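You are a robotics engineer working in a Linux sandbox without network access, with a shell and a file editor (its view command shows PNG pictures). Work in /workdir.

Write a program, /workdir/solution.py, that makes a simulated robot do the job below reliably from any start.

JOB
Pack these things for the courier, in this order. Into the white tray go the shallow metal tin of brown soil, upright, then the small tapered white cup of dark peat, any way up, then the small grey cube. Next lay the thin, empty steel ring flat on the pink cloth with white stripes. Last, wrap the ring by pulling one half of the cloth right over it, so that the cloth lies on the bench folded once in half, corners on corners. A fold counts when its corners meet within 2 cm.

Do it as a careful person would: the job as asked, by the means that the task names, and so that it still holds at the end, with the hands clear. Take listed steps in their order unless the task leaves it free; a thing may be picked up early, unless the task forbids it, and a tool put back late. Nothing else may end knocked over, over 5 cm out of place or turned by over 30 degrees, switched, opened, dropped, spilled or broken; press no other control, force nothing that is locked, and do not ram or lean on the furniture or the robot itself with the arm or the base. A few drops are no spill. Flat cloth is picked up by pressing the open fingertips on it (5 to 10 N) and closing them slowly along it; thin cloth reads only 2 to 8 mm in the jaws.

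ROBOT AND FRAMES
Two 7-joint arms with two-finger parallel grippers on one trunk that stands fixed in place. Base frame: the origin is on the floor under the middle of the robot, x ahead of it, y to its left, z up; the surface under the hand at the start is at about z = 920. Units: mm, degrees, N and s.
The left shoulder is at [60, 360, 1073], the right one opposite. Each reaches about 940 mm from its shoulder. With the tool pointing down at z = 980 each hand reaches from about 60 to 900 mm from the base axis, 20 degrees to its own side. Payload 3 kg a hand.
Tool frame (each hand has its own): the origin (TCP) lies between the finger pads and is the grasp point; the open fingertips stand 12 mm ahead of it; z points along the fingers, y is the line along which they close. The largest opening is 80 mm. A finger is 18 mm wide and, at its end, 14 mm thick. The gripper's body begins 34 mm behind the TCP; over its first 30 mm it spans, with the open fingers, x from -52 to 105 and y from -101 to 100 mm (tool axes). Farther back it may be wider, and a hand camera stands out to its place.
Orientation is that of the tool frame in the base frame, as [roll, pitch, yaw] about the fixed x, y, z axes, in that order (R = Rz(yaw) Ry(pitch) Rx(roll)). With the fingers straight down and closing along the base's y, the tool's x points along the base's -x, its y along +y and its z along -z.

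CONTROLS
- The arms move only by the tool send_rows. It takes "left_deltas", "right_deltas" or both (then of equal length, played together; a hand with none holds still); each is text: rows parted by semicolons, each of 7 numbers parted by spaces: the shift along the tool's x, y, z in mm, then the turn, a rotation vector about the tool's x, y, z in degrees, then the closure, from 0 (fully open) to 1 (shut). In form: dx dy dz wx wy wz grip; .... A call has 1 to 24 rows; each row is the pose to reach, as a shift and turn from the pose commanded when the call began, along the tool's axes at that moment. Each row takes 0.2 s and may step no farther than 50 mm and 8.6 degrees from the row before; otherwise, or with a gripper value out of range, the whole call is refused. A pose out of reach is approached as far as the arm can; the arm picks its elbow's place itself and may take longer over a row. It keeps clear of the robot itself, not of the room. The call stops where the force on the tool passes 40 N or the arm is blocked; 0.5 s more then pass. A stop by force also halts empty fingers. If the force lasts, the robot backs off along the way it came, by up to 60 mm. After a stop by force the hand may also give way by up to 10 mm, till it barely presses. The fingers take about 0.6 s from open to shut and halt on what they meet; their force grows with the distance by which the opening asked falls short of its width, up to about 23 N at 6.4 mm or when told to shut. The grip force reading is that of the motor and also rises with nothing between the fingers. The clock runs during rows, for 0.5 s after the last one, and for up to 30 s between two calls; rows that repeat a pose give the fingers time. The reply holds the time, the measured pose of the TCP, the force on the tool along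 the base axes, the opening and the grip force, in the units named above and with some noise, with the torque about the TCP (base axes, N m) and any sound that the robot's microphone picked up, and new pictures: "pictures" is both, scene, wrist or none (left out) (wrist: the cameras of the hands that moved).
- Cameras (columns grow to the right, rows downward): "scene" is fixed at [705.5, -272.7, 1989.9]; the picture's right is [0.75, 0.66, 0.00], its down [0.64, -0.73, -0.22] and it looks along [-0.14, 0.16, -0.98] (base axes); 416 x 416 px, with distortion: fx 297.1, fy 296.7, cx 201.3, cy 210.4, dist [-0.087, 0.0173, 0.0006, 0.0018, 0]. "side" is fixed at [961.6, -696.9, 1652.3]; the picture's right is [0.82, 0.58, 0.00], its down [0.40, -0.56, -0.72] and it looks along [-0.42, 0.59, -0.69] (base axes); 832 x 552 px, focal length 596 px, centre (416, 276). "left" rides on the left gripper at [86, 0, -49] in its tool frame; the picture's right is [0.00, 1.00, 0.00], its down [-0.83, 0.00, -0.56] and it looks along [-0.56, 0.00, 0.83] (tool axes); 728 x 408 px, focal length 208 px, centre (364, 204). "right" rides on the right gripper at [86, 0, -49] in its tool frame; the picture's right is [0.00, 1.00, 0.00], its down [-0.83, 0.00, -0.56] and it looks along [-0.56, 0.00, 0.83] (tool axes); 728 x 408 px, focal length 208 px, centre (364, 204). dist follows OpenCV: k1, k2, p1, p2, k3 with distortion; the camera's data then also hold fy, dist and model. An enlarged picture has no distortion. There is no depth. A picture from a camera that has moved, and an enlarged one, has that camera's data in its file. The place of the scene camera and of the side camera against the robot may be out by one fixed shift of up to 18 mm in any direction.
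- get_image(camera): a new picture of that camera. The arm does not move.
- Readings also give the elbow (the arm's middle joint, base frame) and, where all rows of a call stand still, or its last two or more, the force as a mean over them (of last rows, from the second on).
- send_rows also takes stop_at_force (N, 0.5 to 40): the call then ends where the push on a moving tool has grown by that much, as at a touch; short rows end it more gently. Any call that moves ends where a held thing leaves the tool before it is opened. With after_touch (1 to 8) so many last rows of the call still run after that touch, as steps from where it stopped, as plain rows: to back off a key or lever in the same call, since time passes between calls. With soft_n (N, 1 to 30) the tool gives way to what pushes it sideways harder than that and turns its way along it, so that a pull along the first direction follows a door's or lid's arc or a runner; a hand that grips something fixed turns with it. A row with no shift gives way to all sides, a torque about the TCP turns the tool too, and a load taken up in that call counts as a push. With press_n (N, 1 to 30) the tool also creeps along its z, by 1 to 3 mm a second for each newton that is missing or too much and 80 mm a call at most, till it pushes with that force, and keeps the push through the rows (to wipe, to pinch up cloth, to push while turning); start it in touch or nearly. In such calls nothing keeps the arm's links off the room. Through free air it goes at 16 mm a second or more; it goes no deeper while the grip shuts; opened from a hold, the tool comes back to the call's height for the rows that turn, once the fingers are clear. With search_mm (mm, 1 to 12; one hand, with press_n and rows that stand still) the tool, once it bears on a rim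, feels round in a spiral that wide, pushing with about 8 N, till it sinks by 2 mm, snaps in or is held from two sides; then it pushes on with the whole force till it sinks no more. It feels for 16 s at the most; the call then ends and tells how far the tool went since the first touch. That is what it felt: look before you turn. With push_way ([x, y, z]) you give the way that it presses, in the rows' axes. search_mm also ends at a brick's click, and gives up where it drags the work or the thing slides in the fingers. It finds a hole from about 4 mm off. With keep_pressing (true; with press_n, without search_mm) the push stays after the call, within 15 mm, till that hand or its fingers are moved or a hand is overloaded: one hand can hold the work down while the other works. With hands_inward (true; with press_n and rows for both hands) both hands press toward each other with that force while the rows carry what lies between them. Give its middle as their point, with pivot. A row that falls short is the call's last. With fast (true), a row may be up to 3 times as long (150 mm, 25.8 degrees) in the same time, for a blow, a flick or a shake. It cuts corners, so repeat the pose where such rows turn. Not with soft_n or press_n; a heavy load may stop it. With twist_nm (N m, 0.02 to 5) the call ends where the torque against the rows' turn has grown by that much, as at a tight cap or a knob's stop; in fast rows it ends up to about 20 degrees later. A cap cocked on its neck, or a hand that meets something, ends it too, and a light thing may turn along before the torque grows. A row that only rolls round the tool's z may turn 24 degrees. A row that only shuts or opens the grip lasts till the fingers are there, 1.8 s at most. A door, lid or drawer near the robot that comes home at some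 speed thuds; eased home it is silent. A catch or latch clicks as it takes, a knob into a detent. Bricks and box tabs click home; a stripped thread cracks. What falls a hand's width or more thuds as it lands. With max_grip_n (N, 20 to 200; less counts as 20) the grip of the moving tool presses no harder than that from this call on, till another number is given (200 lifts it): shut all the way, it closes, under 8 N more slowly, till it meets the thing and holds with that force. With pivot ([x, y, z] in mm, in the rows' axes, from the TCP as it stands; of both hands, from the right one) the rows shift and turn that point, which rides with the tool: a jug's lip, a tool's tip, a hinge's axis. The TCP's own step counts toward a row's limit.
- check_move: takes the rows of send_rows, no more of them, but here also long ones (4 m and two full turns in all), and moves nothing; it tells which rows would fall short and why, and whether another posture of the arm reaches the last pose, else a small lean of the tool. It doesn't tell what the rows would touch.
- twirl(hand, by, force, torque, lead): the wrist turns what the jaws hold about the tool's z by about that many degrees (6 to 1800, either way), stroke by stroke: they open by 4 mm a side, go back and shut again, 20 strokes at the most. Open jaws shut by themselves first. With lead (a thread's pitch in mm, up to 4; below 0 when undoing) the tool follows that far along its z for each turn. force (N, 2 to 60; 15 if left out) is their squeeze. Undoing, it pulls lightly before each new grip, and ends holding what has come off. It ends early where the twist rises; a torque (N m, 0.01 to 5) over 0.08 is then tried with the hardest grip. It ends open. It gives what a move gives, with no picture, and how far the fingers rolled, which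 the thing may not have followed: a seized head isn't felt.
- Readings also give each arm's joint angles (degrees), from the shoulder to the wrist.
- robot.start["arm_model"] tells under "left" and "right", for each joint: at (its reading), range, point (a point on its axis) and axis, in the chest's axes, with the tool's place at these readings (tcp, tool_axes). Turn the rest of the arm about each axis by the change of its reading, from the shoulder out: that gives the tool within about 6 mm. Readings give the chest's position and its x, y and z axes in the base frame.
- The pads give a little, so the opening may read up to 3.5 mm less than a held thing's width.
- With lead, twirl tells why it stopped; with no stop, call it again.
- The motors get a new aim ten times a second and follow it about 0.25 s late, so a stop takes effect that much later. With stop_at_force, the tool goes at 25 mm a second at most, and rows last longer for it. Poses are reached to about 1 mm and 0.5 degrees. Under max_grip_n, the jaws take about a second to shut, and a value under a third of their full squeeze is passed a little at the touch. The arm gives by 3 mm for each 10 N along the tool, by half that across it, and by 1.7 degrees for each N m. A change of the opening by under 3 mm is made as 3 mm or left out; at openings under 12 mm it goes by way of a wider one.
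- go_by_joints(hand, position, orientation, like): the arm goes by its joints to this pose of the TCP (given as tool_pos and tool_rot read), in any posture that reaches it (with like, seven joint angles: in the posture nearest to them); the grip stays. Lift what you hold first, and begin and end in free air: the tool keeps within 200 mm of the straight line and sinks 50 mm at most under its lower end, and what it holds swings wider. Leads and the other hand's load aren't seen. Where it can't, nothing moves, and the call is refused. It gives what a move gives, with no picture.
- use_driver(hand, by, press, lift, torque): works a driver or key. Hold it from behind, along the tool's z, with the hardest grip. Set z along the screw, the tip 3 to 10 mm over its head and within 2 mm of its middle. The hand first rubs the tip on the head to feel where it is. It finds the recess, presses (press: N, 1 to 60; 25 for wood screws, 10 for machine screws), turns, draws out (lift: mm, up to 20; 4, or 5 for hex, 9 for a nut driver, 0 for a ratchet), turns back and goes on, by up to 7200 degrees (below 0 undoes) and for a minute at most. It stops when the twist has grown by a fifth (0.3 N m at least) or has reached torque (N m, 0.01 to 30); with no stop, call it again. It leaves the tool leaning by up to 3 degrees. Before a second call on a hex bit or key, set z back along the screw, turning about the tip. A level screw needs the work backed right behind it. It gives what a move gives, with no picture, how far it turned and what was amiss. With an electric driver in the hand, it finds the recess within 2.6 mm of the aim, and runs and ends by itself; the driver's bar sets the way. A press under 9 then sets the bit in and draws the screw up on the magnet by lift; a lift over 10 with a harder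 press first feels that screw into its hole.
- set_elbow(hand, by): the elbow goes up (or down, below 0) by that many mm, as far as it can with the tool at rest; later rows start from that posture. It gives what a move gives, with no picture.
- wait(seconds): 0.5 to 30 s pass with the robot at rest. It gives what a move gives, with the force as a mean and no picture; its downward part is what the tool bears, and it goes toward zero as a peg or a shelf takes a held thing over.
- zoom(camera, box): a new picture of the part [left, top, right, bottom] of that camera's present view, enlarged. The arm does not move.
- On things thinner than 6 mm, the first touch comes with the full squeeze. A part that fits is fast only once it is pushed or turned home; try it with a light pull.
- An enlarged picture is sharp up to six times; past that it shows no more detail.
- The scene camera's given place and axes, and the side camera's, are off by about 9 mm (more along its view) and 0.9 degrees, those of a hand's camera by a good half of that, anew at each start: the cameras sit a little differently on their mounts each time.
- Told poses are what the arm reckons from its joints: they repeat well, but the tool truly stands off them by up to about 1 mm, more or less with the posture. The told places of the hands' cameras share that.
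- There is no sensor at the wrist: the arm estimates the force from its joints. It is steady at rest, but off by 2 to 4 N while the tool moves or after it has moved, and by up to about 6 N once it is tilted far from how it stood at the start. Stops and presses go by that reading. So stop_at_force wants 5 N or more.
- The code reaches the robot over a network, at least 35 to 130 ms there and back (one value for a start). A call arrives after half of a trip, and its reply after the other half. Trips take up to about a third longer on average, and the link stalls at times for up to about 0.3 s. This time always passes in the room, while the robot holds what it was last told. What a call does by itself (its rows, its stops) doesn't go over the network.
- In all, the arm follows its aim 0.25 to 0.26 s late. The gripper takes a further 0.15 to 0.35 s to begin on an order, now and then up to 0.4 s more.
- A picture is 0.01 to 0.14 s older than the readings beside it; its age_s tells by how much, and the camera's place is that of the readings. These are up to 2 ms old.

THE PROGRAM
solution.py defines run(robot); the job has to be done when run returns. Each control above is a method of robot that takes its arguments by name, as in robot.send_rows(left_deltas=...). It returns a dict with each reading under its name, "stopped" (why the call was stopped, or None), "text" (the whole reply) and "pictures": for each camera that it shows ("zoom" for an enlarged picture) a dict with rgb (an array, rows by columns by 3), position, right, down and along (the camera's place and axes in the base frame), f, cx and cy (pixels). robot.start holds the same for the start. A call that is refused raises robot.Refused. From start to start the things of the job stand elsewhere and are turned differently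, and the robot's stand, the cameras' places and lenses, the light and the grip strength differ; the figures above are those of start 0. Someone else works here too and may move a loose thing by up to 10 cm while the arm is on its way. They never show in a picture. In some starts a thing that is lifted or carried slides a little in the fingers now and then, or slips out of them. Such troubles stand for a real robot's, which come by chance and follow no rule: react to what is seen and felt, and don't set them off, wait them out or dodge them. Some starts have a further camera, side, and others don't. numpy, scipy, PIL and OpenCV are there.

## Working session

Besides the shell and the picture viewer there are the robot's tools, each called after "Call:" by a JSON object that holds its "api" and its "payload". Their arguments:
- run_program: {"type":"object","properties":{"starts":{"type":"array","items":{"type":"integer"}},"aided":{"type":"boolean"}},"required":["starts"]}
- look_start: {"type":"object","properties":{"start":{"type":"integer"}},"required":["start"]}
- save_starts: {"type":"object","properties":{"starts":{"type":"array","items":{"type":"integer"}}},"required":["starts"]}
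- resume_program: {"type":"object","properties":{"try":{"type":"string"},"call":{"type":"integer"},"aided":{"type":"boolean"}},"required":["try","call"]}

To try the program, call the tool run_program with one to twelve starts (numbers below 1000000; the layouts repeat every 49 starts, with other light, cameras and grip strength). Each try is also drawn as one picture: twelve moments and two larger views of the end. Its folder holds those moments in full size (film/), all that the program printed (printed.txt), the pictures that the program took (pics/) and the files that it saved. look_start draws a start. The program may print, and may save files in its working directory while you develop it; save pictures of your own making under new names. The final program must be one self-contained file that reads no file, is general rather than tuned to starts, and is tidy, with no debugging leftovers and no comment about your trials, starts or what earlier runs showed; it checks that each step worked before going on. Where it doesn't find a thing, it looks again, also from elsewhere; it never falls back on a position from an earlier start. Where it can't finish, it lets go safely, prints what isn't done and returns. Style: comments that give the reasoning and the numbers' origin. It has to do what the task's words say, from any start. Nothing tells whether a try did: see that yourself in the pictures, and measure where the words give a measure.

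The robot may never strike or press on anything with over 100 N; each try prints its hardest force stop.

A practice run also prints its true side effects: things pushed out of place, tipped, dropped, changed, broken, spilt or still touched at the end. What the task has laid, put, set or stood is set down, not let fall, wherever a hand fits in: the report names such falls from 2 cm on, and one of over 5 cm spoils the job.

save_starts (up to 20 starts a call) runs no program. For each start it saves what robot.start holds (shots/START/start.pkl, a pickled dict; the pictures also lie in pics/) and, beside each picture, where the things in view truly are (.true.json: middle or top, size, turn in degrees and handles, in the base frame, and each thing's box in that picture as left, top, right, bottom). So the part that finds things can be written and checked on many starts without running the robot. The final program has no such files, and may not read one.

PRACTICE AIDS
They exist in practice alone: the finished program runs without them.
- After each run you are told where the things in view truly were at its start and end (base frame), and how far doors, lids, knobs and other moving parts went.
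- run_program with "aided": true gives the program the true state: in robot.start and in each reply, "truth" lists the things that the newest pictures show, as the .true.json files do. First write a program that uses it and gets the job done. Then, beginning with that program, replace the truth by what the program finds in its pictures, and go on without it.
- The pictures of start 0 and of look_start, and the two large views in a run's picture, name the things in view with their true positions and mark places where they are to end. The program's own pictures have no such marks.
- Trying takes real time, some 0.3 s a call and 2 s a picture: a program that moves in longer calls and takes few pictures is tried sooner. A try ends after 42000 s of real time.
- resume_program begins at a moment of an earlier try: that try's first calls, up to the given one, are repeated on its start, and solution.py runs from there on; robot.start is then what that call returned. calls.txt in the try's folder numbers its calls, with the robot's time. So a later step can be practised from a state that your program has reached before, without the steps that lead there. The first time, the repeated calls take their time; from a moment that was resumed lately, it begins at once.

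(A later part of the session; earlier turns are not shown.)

View /workdir/view/crop.png

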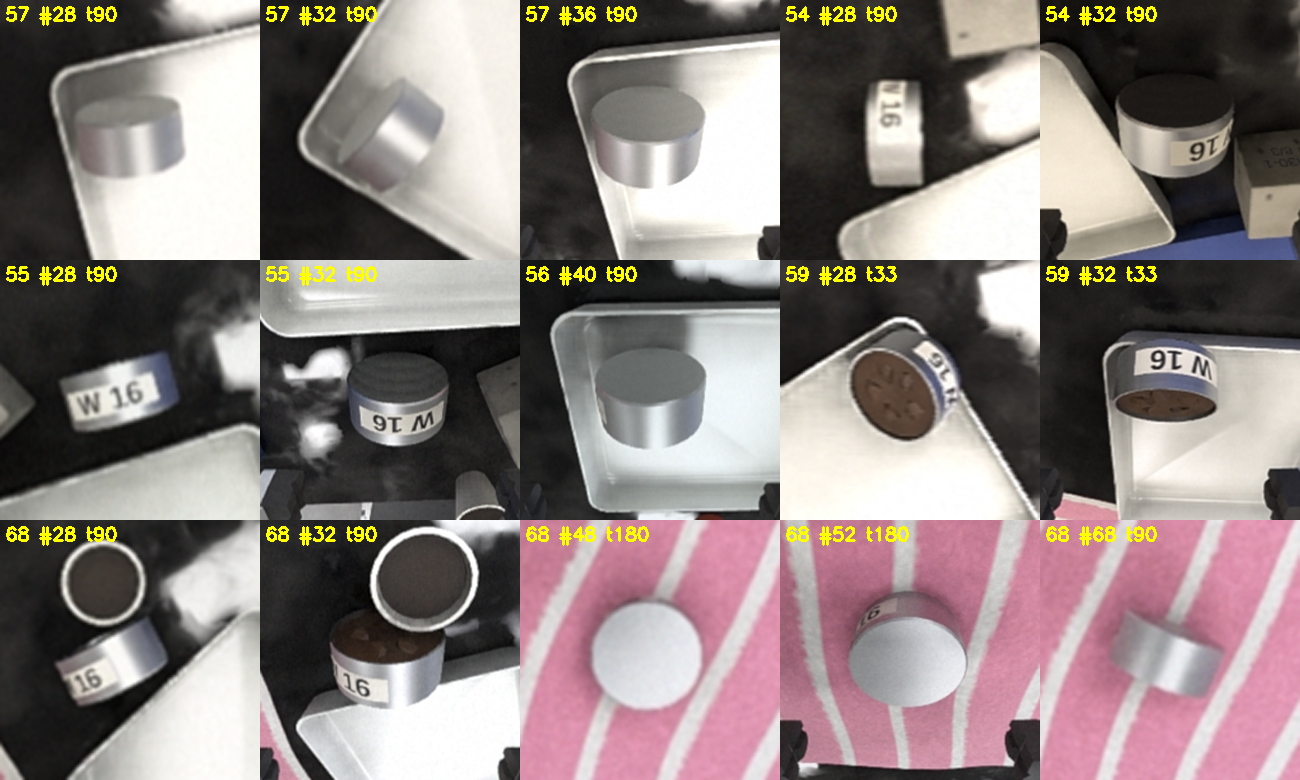

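```bash
cd /workdir; ls; ls dev; wc -l dev/*.py
```

```text
data
dev
pics
runs
shots
solution.py
start0
view
__pycache__
a_base.py
b_see.py
build.py
c_arm.py
col.py
common.py
d_plan.py
e_job.py
ed.py
faults.json
final.py
fold1.py
fold_results_014.txt
fold_results_015.txt
fold_results_016.txt
fold_results_017.txt
fold_results_019.txt
frozen.txt
lib.py
p1.py
rail.py
rail2.py
rep.py
replay.py
sh.py
t_cloth.py
t_cloth2.py
t_crop.py
t_crop2.py
t_cube.py
t_edge.py
t_edge2.py
t_end.py
t_end2.py
t_fin.py
t_fin2.py
t_fk.py
t_gap.py
t_hid.py
t_lean.py
t_lie.py
t_ly3.py
t_ly4.py
t_ly5.py
t_ly6.py
t_ly7.py
t_mask.py
t_mis.py
t_plan.py
t_rail.py
t_re.py
t_see.py
t_shift.py
t_snap.py
t_stat.py
t_tray.py
t_tray2.py
t_wheel.py
t_wheel2.py
t_wheel3.py
variants.json
wrap.py
x_drop.py
x_fault.py
x_fold.py
x_rel.py
   263 dev/a_base.py
   535 dev/b_see.py
    16 dev/build.py
   184 dev/c_arm.py
    29 dev/col.py
    24 dev/common.py
   302 dev/d_plan.py
   554 dev/e_job.py
    12 dev/ed.py
  1798 dev/final.py
    40 dev/fold1.py
    50 dev/lib.py
   110 dev/p1.py
    31 dev/rail.py
    34 dev/rail2.py
    18 dev/rep.py
    18 dev/replay.py
     3 dev/sh.py
    19 dev/t_cloth.py
     9 dev/t_cloth2.py
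    11 dev/t_crop.py
    14 dev/t_crop2.py
    13 dev/t_cube.py
    13 dev/t_edge.py
    10 dev/t_edge2.py
     8 dev/t_end.py
    11 dev/t_end2.py
    20 dev/t_fin.py
    20 dev/t_fin2.py
     3 dev/t_fk.py
    11 dev/t_gap.py
    15 dev/t_hid.py
    30 dev/t_lean.py
    11 dev/t_lie.py
    26 dev/t_ly3.py
    46 dev/t_ly4.py
    18 dev/t_ly5.py
    11 dev/t_ly6.py
    12 dev/t_ly7.py
    10 dev/t_mask.py
    10 dev/t_mis.py
    29 dev/t_plan.py
    19 dev/t_rail.py
    17 dev/t_re.py
    30 dev/t_see.py
    11 dev/t_shift.py
     4 dev/t_snap.py
    23 dev/t_stat.py
    18 dev/t_tray.py
    10 dev/t_tray2.py
     8 dev/t_wheel.py
    10 dev/t_wheel2.py
     9 dev/t_wheel3.py
    47 dev/wrap.py
    23 dev/x_drop.py
    31 dev/x_fault.py
    64 dev/x_fold.py
    46 dev/x_rel.py
  4771 total
```

```bash
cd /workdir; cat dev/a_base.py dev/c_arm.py
```

```text
"""Pack the tin, the cup and the cube into the tray, then wrap the ring in the cloth.

How it goes about it:
  1. Both hands look at the cloth from several sides. The pictures have to agree, which
     gives the true mounting of each camera; after that, places are good to about 1 mm.
  2. A thing is found by the outline of its top, in pictures redrawn as plans at that height.
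  3. Grips, places and ways are chosen by the room that they leave round a model of the hand.
  4. Each step is looked at or felt before and after, and is done again if it went wrong.

Units are mm, degrees and N, in the base frame. A pose is [x, y, z, yaw, tilt, opening]: yaw 0
has the hand's camera on the robot's side, and a tilt above 0 raises the camera's side.
"""
import itertools
from contextlib import suppress
from dataclasses import dataclass, replace

import cv2
import numpy as np
from scipy.optimize import least_squares
from scipy.spatial import ConvexHull, cKDTree
from scipy.spatial.transform import Rotation

BENCH = 920.0  # height of the bench, from the job sheet
CLOTH_TOP, TRAY_FLOOR = BENCH + 2, BENCH + 4  # over it by the cloth's and the tray's thickness
HANDS = ("left", "right")
SIDE = {"left": 1, "right": -1}
SHOULDER = {hand: np.array([60.0, 360 * SIDE[hand], 1073]) for hand in HANDS}
# A square that holds all that the hands can reach in front of the robot.
AREA_MIDDLE, AREA_HALF = np.array([600.0, 0.0]), 620


class Trouble(Exception):
    """A step went wrong; the caller looks again and tries anew."""


class Lost(Trouble):
    """The tray has gone from where it was."""


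# ---------------------------------------------------------------- geometry

def heading(angle):
    """The level unit vector, or vectors, at this angle from the base's x."""
    angle = np.radians(angle)
    return np.stack([np.cos(angle), np.sin(angle)], -1)


def bearing(vector):
    return np.degrees(np.arctan2(vector[..., 1], vector[..., 0]))


def wrap(angle, period=360):
    return (angle + period / 2) % period - period / 2


def norm(vectors):
    return np.sqrt((vectors * vectors).sum(-1))


def unit(vector):
    return vector / norm(vector)


def spin(angle):
    """Columns: the level axes of a frame that is turned by this angle."""
    return np.stack([heading(angle), heading(angle + 90)], -1)


def grid(*values):
    """All combinations of these values, one to a row."""
    return np.array(list(itertools.product(*values)), float)


def axes(poses):
    """The tool's axes, as columns, at one pose or many."""
    yaw, tilt = np.radians(poses[..., 3]), np.radians(poses[..., 4])
    cy, sy, ct, st = np.cos(yaw), np.sin(yaw), np.cos(tilt), np.sin(tilt)
    return np.stack([np.stack([-cy * ct, -sy * ct, st], -1),
                     np.stack([-sy, cy, 0 * cy], -1),
                     np.stack([-cy * st, -sy * st, -ct], -1)], -1)


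def carried(points, poses):
    """Where points of the tool frame are at one pose or many."""
    return points @ np.swapaxes(axes(poses), -1, -2) + poses[..., None, :3]


def at_height(pose, z):
    return np.r_[pose[:2], z, pose[3:]]


def opened(pose, opening):
    return np.r_[pose[:5], opening]


def block(x, y, z, pitch=12):
    """Points on the faces of a box with these ranges."""
    ranges = np.sort([x, y, z], 1)
    points = grid(*(np.linspace(a, b, int(np.ceil((b - a) / pitch)) + 1) for a, b in ranges))
    return points[((points == ranges[:, 0]) | (points == ranges[:, 1])).any(1)]


def drum(radius, heights):
    """Points on a cylinder round the z axis."""
    rim = radius * heading(np.arange(0, 360, 22.5))
    return np.vstack([np.c_[rim, np.full(len(rim), z)] for z in heights])


# The hand's parts in its tool frame. The job sheet gives only the box round them all, too
# coarse beside the rail; these sizes are read from pictures of one hand taken by the other.
BODY = [block((-22, 22), (-102, 102), (-34, -112), 22),  # housing
        block((-53, -30), (-18, 18), (-44, -83), 20),  # box on its back
        drum(21, (-17, 17))[:, [0, 2, 1]] + (94, 0, -67),  # camera, with 3 mm for its mounting
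        block((-30, 30), (20, 90), (-115, -155), 40),  # button head
        drum(45, (-110, -140, -170, -210))]  # wrist


def fingers(opening):
    """The two fingers: 15 mm thick at the pad, flaring to 27 mm at the root."""
    section = np.array([(0, 12), (15, 12), (0, 3), (15, 3), (0, -6), (16, -6), (21, -14),
                        (27, -22), (15, -22), (27, -34), (15, -34)], float)
    return [np.array([(x, side * (opening / 2 + y), z) for x in (-9.5, 0, 9.5) for y, z in section])
            for side in (-1, 1)]


def hand_points(opening):
    return np.vstack(fingers(opening) + BODY)


# ---------------------------------------------------------------- the things

@dataclass(frozen=True, eq=False)
class Kind:
    """A thing's shape: an upright prism on a rectangle with round corners (or a circle).

    Shapes of one name are equal: they are the same thing, standing or lying.
    """
    name: str
    half: tuple  # half of its length and width; the jaws close across the width
    corner: float  # radius of the corners
    height: float
    rim: float  # how far inside the outline the middle of its bright rim runs
    period: float  # the turn after which it looks the same; 0 if round
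    grip: float = 0  # height of the grip above its foot
    slopes: tuple = ()  # of a round thing on its side: the angles at which its axis may rise toward its open end, x
    taper: float = 0  # by how much its radius then grows for each mm along x
    upset: bool = False  # it has to be stood up before it is packed

    @property
    def lying(self):
        return bool(self.slopes)

    def __eq__(self, other):
        return isinstance(other, Kind) and self.name == other.name

    def __hash__(self):
        return hash(self.name)


# Sizes as measured on the things. The grips keep the fingertips (12 mm below the grip) off
# the bench and lie above the middle, so that the thing hangs steadily.
TIN = Kind("tin", (30, 30), 30, 28, 0.5, 0, 19)
CUP = Kind("cup", (23, 23), 23, 40, 1.8, 0, 31)
CUBE = Kind("cube", (25, 25), 0, 50, 0, 90, 35)
RING = Kind("ring", (32, 32), 32, 20, 1.0, 0, 16)
TRAY = Kind("tray", (95, 85), 14, 30, 0.5, 180)
# How the tin and the cup may come to rest after a fall.
LYING_TIN = Kind("tin", (14, 30), 0, 60, 0, 180, 35, slopes=(0,), upset=True)
# With its base on the tray's rim it rests at 25 to 60 degrees: outside these it tips over or off the rim.
LEANING_TIN = replace(LYING_TIN, period=360, slopes=(28, 42, 56))
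UPTURNED_TIN = replace(TIN, upset=True)
LYING_CUP = Kind("cup", (20, 19.3), 0, 44, 0, 360, 18, slopes=(10.5,), taper=0.185)
UPTURNED_CUP = replace(CUP, rim=7.4, grip=25)
SHAPES = {TIN: [TIN, LYING_TIN, LEANING_TIN, UPTURNED_TIN], CUP: [CUP, LYING_CUP, UPTURNED_CUP]}
PEG = Kind("something", (10, 10), 10, 40, 0, 0)  # stands for what is felt but not seen
TRAY_WALL = 8  # the tray's wall leans, and takes this much of its floor


@dataclass
class Thing:
    kind: Kind
    xy: np.ndarray
    yaw: float = 0.0
    foot: float = BENCH
    score: float = 0.0  # how well it matched the pictures, 0 to 1

    def beside(self, points):
        """Level distance of points from the outline; below 0 inside."""
        kind = self.kind
        q = abs((points[..., :2] - self.xy) @ spin(self.yaw)) - np.subtract(kind.half, kind.corner)
        return norm(np.maximum(q, 0)) + np.minimum(q.max(-1), 0) - kind.corner

    def gap(self, points):
        """Distance of points from the thing; of the tray, from its wall."""
        side = self.beside(points)
        if self.kind is TRAY:
            side = abs(side + TRAY_WALL / 2) - TRAY_WALL / 2
        return corner_gap(side, points[..., 2] - self.foot - self.kind.height)

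    def outline(self, inset=0.0, pitch=1.0):
        """Points along the outline, from the thing's middle, and the angles of their normals."""
        core, radius = np.subtract(self.kind.half, self.kind.corner), self.kind.corner - inset
        corners = core * [(1, 1), (-1, 1), (-1, -1), (1, -1)]
        points, normals = [], []
        for i in range(4):
            bend = 90 * i + np.linspace(0, 90, int(radius * np.pi / 2 / pitch), endpoint=False)
            a, b = corners[[i, (i + 1) % 4]] + radius * heading(90 * i + 90)
            side = np.linspace(a, b, int(norm(b - a) / pitch), endpoint=False)
            points += [corners[i] + radius * heading(bend), side]
            normals += [bend, np.full(len(side), 90 * i + 90)]
        return np.vstack(points) @ spin(self.yaw).T, np.concatenate(normals) + self.yaw

    def points(self):
        """Points on its side, from foot to top."""
        rim = self.xy + self.outline(pitch=10)[0]
        return np.vstack([np.c_[rim, np.full(len(rim), self.foot + z)]
                          for z in np.linspace(0, self.kind.height, 3)])


def corner_gap(side, above):
    """Distance from a prism, given the distances beside it and above its top."""
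    return np.where((side > 0) & (above > 0), np.hypot(side, above), np.maximum(side, above))


@dataclass
class Rail:
    """The blue socket rail: a long prism with sloping sides, cut off square at its near end."""
    xy: np.ndarray  # middle of the near end
    yaw: float  # the way it runs from there
    # Its section, by triangulation: half widths at the foot and the top, its height, and the
    # height of the upright lip at its foot.
    FOOT, TOP, HEIGHT, LIP = 131.0, 23.0, 130.0, 10.0

    def gap(self, points):
        q = (points[..., :2] - self.xy) @ spin(self.yaw)
        side, z = abs(q[..., 1]) - self.FOOT, points[..., 2] - BENCH
        run, rise = self.FOOT - self.TOP, self.HEIGHT - self.LIP
        slope = (side * rise + (z - self.LIP) * run) / np.hypot(rise, run)
        return corner_gap(-q[..., 0], np.maximum(np.maximum(slope, side), z - self.HEIGHT))


class Clutter:
    """Things that are none of the job's: a patch of the bench, all taken as of one height."""

    def __init__(self, sheet, patch, height):
        self.sheet, self.height = sheet, height
        cells = cv2.distanceTransform((~patch).astype(np.uint8), cv2.DIST_L2, 5)
        self.distance = sheet.cell * np.minimum(cells, sheet.count)  # it is endless if the patch is empty

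    def gap(self, points):
        return corner_gap(self.distance[self.sheet.cells(points)], points[..., 2] - BENCH - self.height)


class Column:
    """An arm's own base and shoulder, which stand within 100 mm of its first axis."""

    def __init__(self, hand):
        self.xy = SHOULDER[hand][:2]

    def gap(self, points):
        return norm(points[..., :2] - self.xy) - 100


# ---------------------------------------------------------------- the arms

def wrist(hand, poses):
    """Where the forearm ends. From the arm's model: 207 mm behind the TCP, 88 mm off its axis."""
    along = axes(poses)[..., 2]
    flange = poses[..., :3] - 207 * along
    back = SHOULDER[hand] - flange
    back -= (back * along).sum(-1, keepdims=True) * along
    return flange + 88 * back / norm(back)[..., None]


def forearm(hand, poses):
    """Points under the forearm, which is 110 mm thick and bows sideways. At worst it lies level."""
    joint = wrist(hand, poses)
    frame = spin(bearing(SHOULDER[hand] - joint))
    level = joint[:, None, :2] + grid(range(0, 161, 40), range(-80, 81, 40)) @ np.swapaxes(frame, -1, -2)
    return np.dstack([level, np.broadcast_to(joint[:, 2:] - 60, level.shape[:2])])


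def twist(hand, poses):
    """About what the last joint reads; it runs from -209 to 119."""
    return SIDE[hand] * (poses[..., 3] - bearing(poses[..., :2] - SHOULDER[hand][:2]))


def unwound(hand, poses, near=-45):
    """The poses with their yaw counted so that the last joint reads as near as can be to this."""
    poses = np.array(poses, float)
    poses[..., 3] -= SIDE[hand] * 360 * np.round((twist(hand, poses) - near) / 360)
    return poses


def strain(hand, poses):
    """A cost that is 0 for easy poses, about 10 at the arm's limits and steep beyond them."""
    span = norm(wrist(hand, poses) - SHOULDER[hand])  # 719 when stretched, 170 when folded up
    excess = np.stack([(span - 680) / 32, (260 - span) / 80, (abs(twist(hand, poses) + 45) - 125) / 27])
    return 10 * (np.maximum(excess, 0) ** 3).sum(0) + 100 * (excess > 1.1).any(0)


def drawn_in(hand, pose):
    """The pose, drawn toward the shoulder till the arm has 70 mm of reach to spare."""
    pose = unwound(hand, pose)
    while norm(wrist(hand, pose) - SHOULDER[hand]) > 650:
        pose[:2] -= 10 * unit(pose[:2] - SHOULDER[hand][:2])
    return pose


def steps(path, pace):
    """Poses along the path's straight legs, no farther apart than pace (mm, degrees, mm of opening)."""
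    poses = []
    for a, b in zip(path, path[1:]):
        count = max(norm(b[:3] - a[:3]) / pace[0], norm(b[3:5] - a[3:5]) / pace[1], abs(b[5] - a[5]) / pace[2])
        if count > 0.05:
            poses.extend(np.linspace(a, b, int(np.ceil(count)) + 1)[1:])
    return np.array(poses or path[-1:])


# Steps for a row of 0.2 s. The robot allows 50 mm and 8.6 degrees.
BRISK, STEADY, GENTLE = (45, 8, 80), (28, 6, 80), (10, 3, 80)


def paced(path, pace):
    """Poses along a path, one to a row. The arm lags by a row, so it rests a row at each bend."""
    return np.vstack([[*steps([a, b], pace), b] for a, b in zip(path, path[1:]) if abs(a - b).max() > 2] or path[-1:])


class Rig:
    """The robot, moved by poses in the base frame."""

    def __init__(self, robot):
        self.robot = robot
        self.pose = {hand: np.r_[np.zeros(5), 80.0] for hand in HANDS}
        self.frame = {}
        self.load = {hand: None for hand in HANDS}  # points of what a hand holds, in its frame
        self.note(robot.start)
        pictures = robot.start["pictures"]
        # The job sheet tells how far off the cameras' given places and axes may be.
        self.cameras = {hand: Camera(pictures[hand]["rgb"], 4, 0.5) for hand in HANDS}
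        self.cameras["scene"] = Camera(pictures["scene"]["rgb"], 20, 1)
        self.scene = pictures["scene"]

    def note(self, reply):
        self.reading = reply
        for hand in HANDS:
            frame = Rotation.from_euler("xyz", reply[hand + "_tool_rot"], degrees=True).as_matrix()
            yaw, tilt = bearing(frame[:2, 1]) - 90, bearing(np.array([-frame[2, 2], frame[2, 0]]))
            pose = np.r_[reply[hand + "_tool_pos"], yaw, tilt, self.pose[hand][5]]
            self.pose[hand] = unwound(hand, pose, reply[hand + "_joint angles"][6])
            self.frame[hand] = frame

    def width(self, hand):
        return self.reading[hand + "_grip_width"]

    def rows(self, hand, poses):
        """The poses as rows for the robot, which count from the tool as it stands."""
        frame = self.frame[hand]
        turns = Rotation.from_matrix(frame.T @ axes(poses)).as_rotvec(degrees=True)
        for before, turn in zip(turns, turns[1:]):
            if norm(turn - before) > 270:  # past half a turn, go on the same way round
                turn -= 360 * unit(turn)
        table = np.c_[(poses[:, :3] - self.pose[hand][:3]) @ frame, turns, 1 - poses[:, 5].clip(0, 80) / 80]
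        return "; ".join(" ".join(f"{value:.3f}" for value in row) for row in table)

    def can_follow(self, *stages):
        """Ask the robot whether it can make these moves, each a path for one hand or both, in turn."""
        poses = {hand: [pose] for hand, pose in self.pose.items()}
        for paths in stages:
            for hand, path in paths.items():
                poses[hand].extend(paced([poses[hand][-1], *path], BRISK))
            count = max(map(len, poses.values()))
            for rows in poses.values():
                rows.extend(rows[-1:] * (count - len(rows)))
        # The check takes 24 rows, of any length: the bends, and the rest spread evenly.
        moving = np.diff(list(poses.values()), axis=1).any(2)
        bends = 1 + np.flatnonzero((moving[:, :-1] & ~moving[:, 1:]).any(0))[:20]
        some = np.union1d(bends, np.linspace(count - 1, 1, 24 - len(bends)).round()).astype(int)
        reply = self.robot.check_move(**{hand + "_deltas": self.rows(hand, np.array(rows)[some])
                                         for hand, rows in poses.items()})
        return "fall short" not in reply["text"]

    def play(self, poses, **options):
        """Send each hand its poses, one to a row. Returns why they were cut short, or None."""
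        count = max(map(len, poses.values()))
        calls = int(np.ceil(count / 24))
        for numbers in np.array_split(np.arange(count), calls):
            part = {hand: rows[np.minimum(numbers, len(rows) - 1)] for hand, rows in poses.items()}
            reply = self.robot.send_rows(**{hand + "_deltas": self.rows(hand, rows) for hand, rows in part.items()},
                                         **options)
            for hand, rows in part.items():
                self.pose[hand][5] = rows[-1, 5]
            self.note(reply)
            if reply["stopped"] or "out of reach" in reply["text"]:
                return reply["stopped"] or "out of reach"
        return None

    def tried(self, paths, pace=BRISK):
        """Take each hand along its path. Returns whether they got there."""
        return not self.play({hand: paced([self.pose[hand], *path], pace) for hand, path in paths.items()})

    def move(self, paths, pace=BRISK):
        if not self.tried(paths, pace):
            raise Trouble(f"a move was cut short ({self.reading['stopped'] or 'out of reach'})")

    def lower(self, hand, pose):
        """Go over the pose and slowly down to it, or to a touch. Returns by how much it fell short."""
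        start = self.pose[hand]
        # 7 N is just over what the force reading is off by while the arm moves.
        self.play({hand: steps([start, at_height(pose, start[2] - 5), pose], (5, 3, 80))}, stop_at_force=7)
        return self.pose[hand][2] - pose[2]

    def jaws(self, hand, opening, **options):
        """Open or shut the jaws; such a row lasts till they are there. Returns their width."""
        self.play({hand: opened(self.pose[hand], opening)[None]}, **options)
        return self.width(hand)

    def parts(self):
        """The convex parts of both arms, for leaving them out of pictures."""
        parts = []
        ball = grid(*[(-55, 55)] * 3)  # the links are about 110 mm thick
        for hand, pose in self.pose.items():
            held = [] if self.load[hand] is None else [self.load[hand]]
            parts += [carried(part, pose) for part in fingers(self.width(hand)) + BODY + held]
            # The last joint tells which way the wrist lies. The forearm bows round it on the inner side.
            flange, last = pose[:3] - 207 * axes(pose)[:, 2], self.reading[hand + "_joint angles"][6]
            back, outward = heading(np.array([last, last + 90])) * (1, SIDE[hand]) @ axes(pose).T[:2]
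            elbow, joint = np.array(self.reading[hand + "_elbow"]), flange + 88 * back
            bow = joint - 75 * outward
            for link in ([SHOULDER[hand], elbow], [elbow, joint, bow, (elbow + 2 * bow) / 3], [joint, flange]):
                parts.append(np.vstack([point + ball for point in link]))
        return parts

    def view(self, hand, picture=None):
        picture = picture or self.robot.get_image(camera=hand)["pictures"][hand]
        return View(self.cameras[hand], picture, self.parts())

    def scene_view(self, middle, half):
        """The scene camera's view of a square of the bench; enlarged, it has no distortion."""
        scene = self.scene
        corners = np.c_[middle + grid((-half, half), (-half, half)), np.full(4, BENCH)] - scene["position"]
        q = corners @ np.array([scene["right"], scene["down"], scene["along"]]).T
        pixels = (scene["f"] * q[:, :2] / q[:, 2:] + [scene["cx"], scene["cy"]]).clip(0, scene["rgb"].shape[1::-1])
        box = [int(value) for value in (*pixels.min(0), *pixels.max(0))]
        return View(self.cameras["scene"], self.robot.zoom(camera="scene", box=box)["pictures"]["zoom"], self.parts())
```

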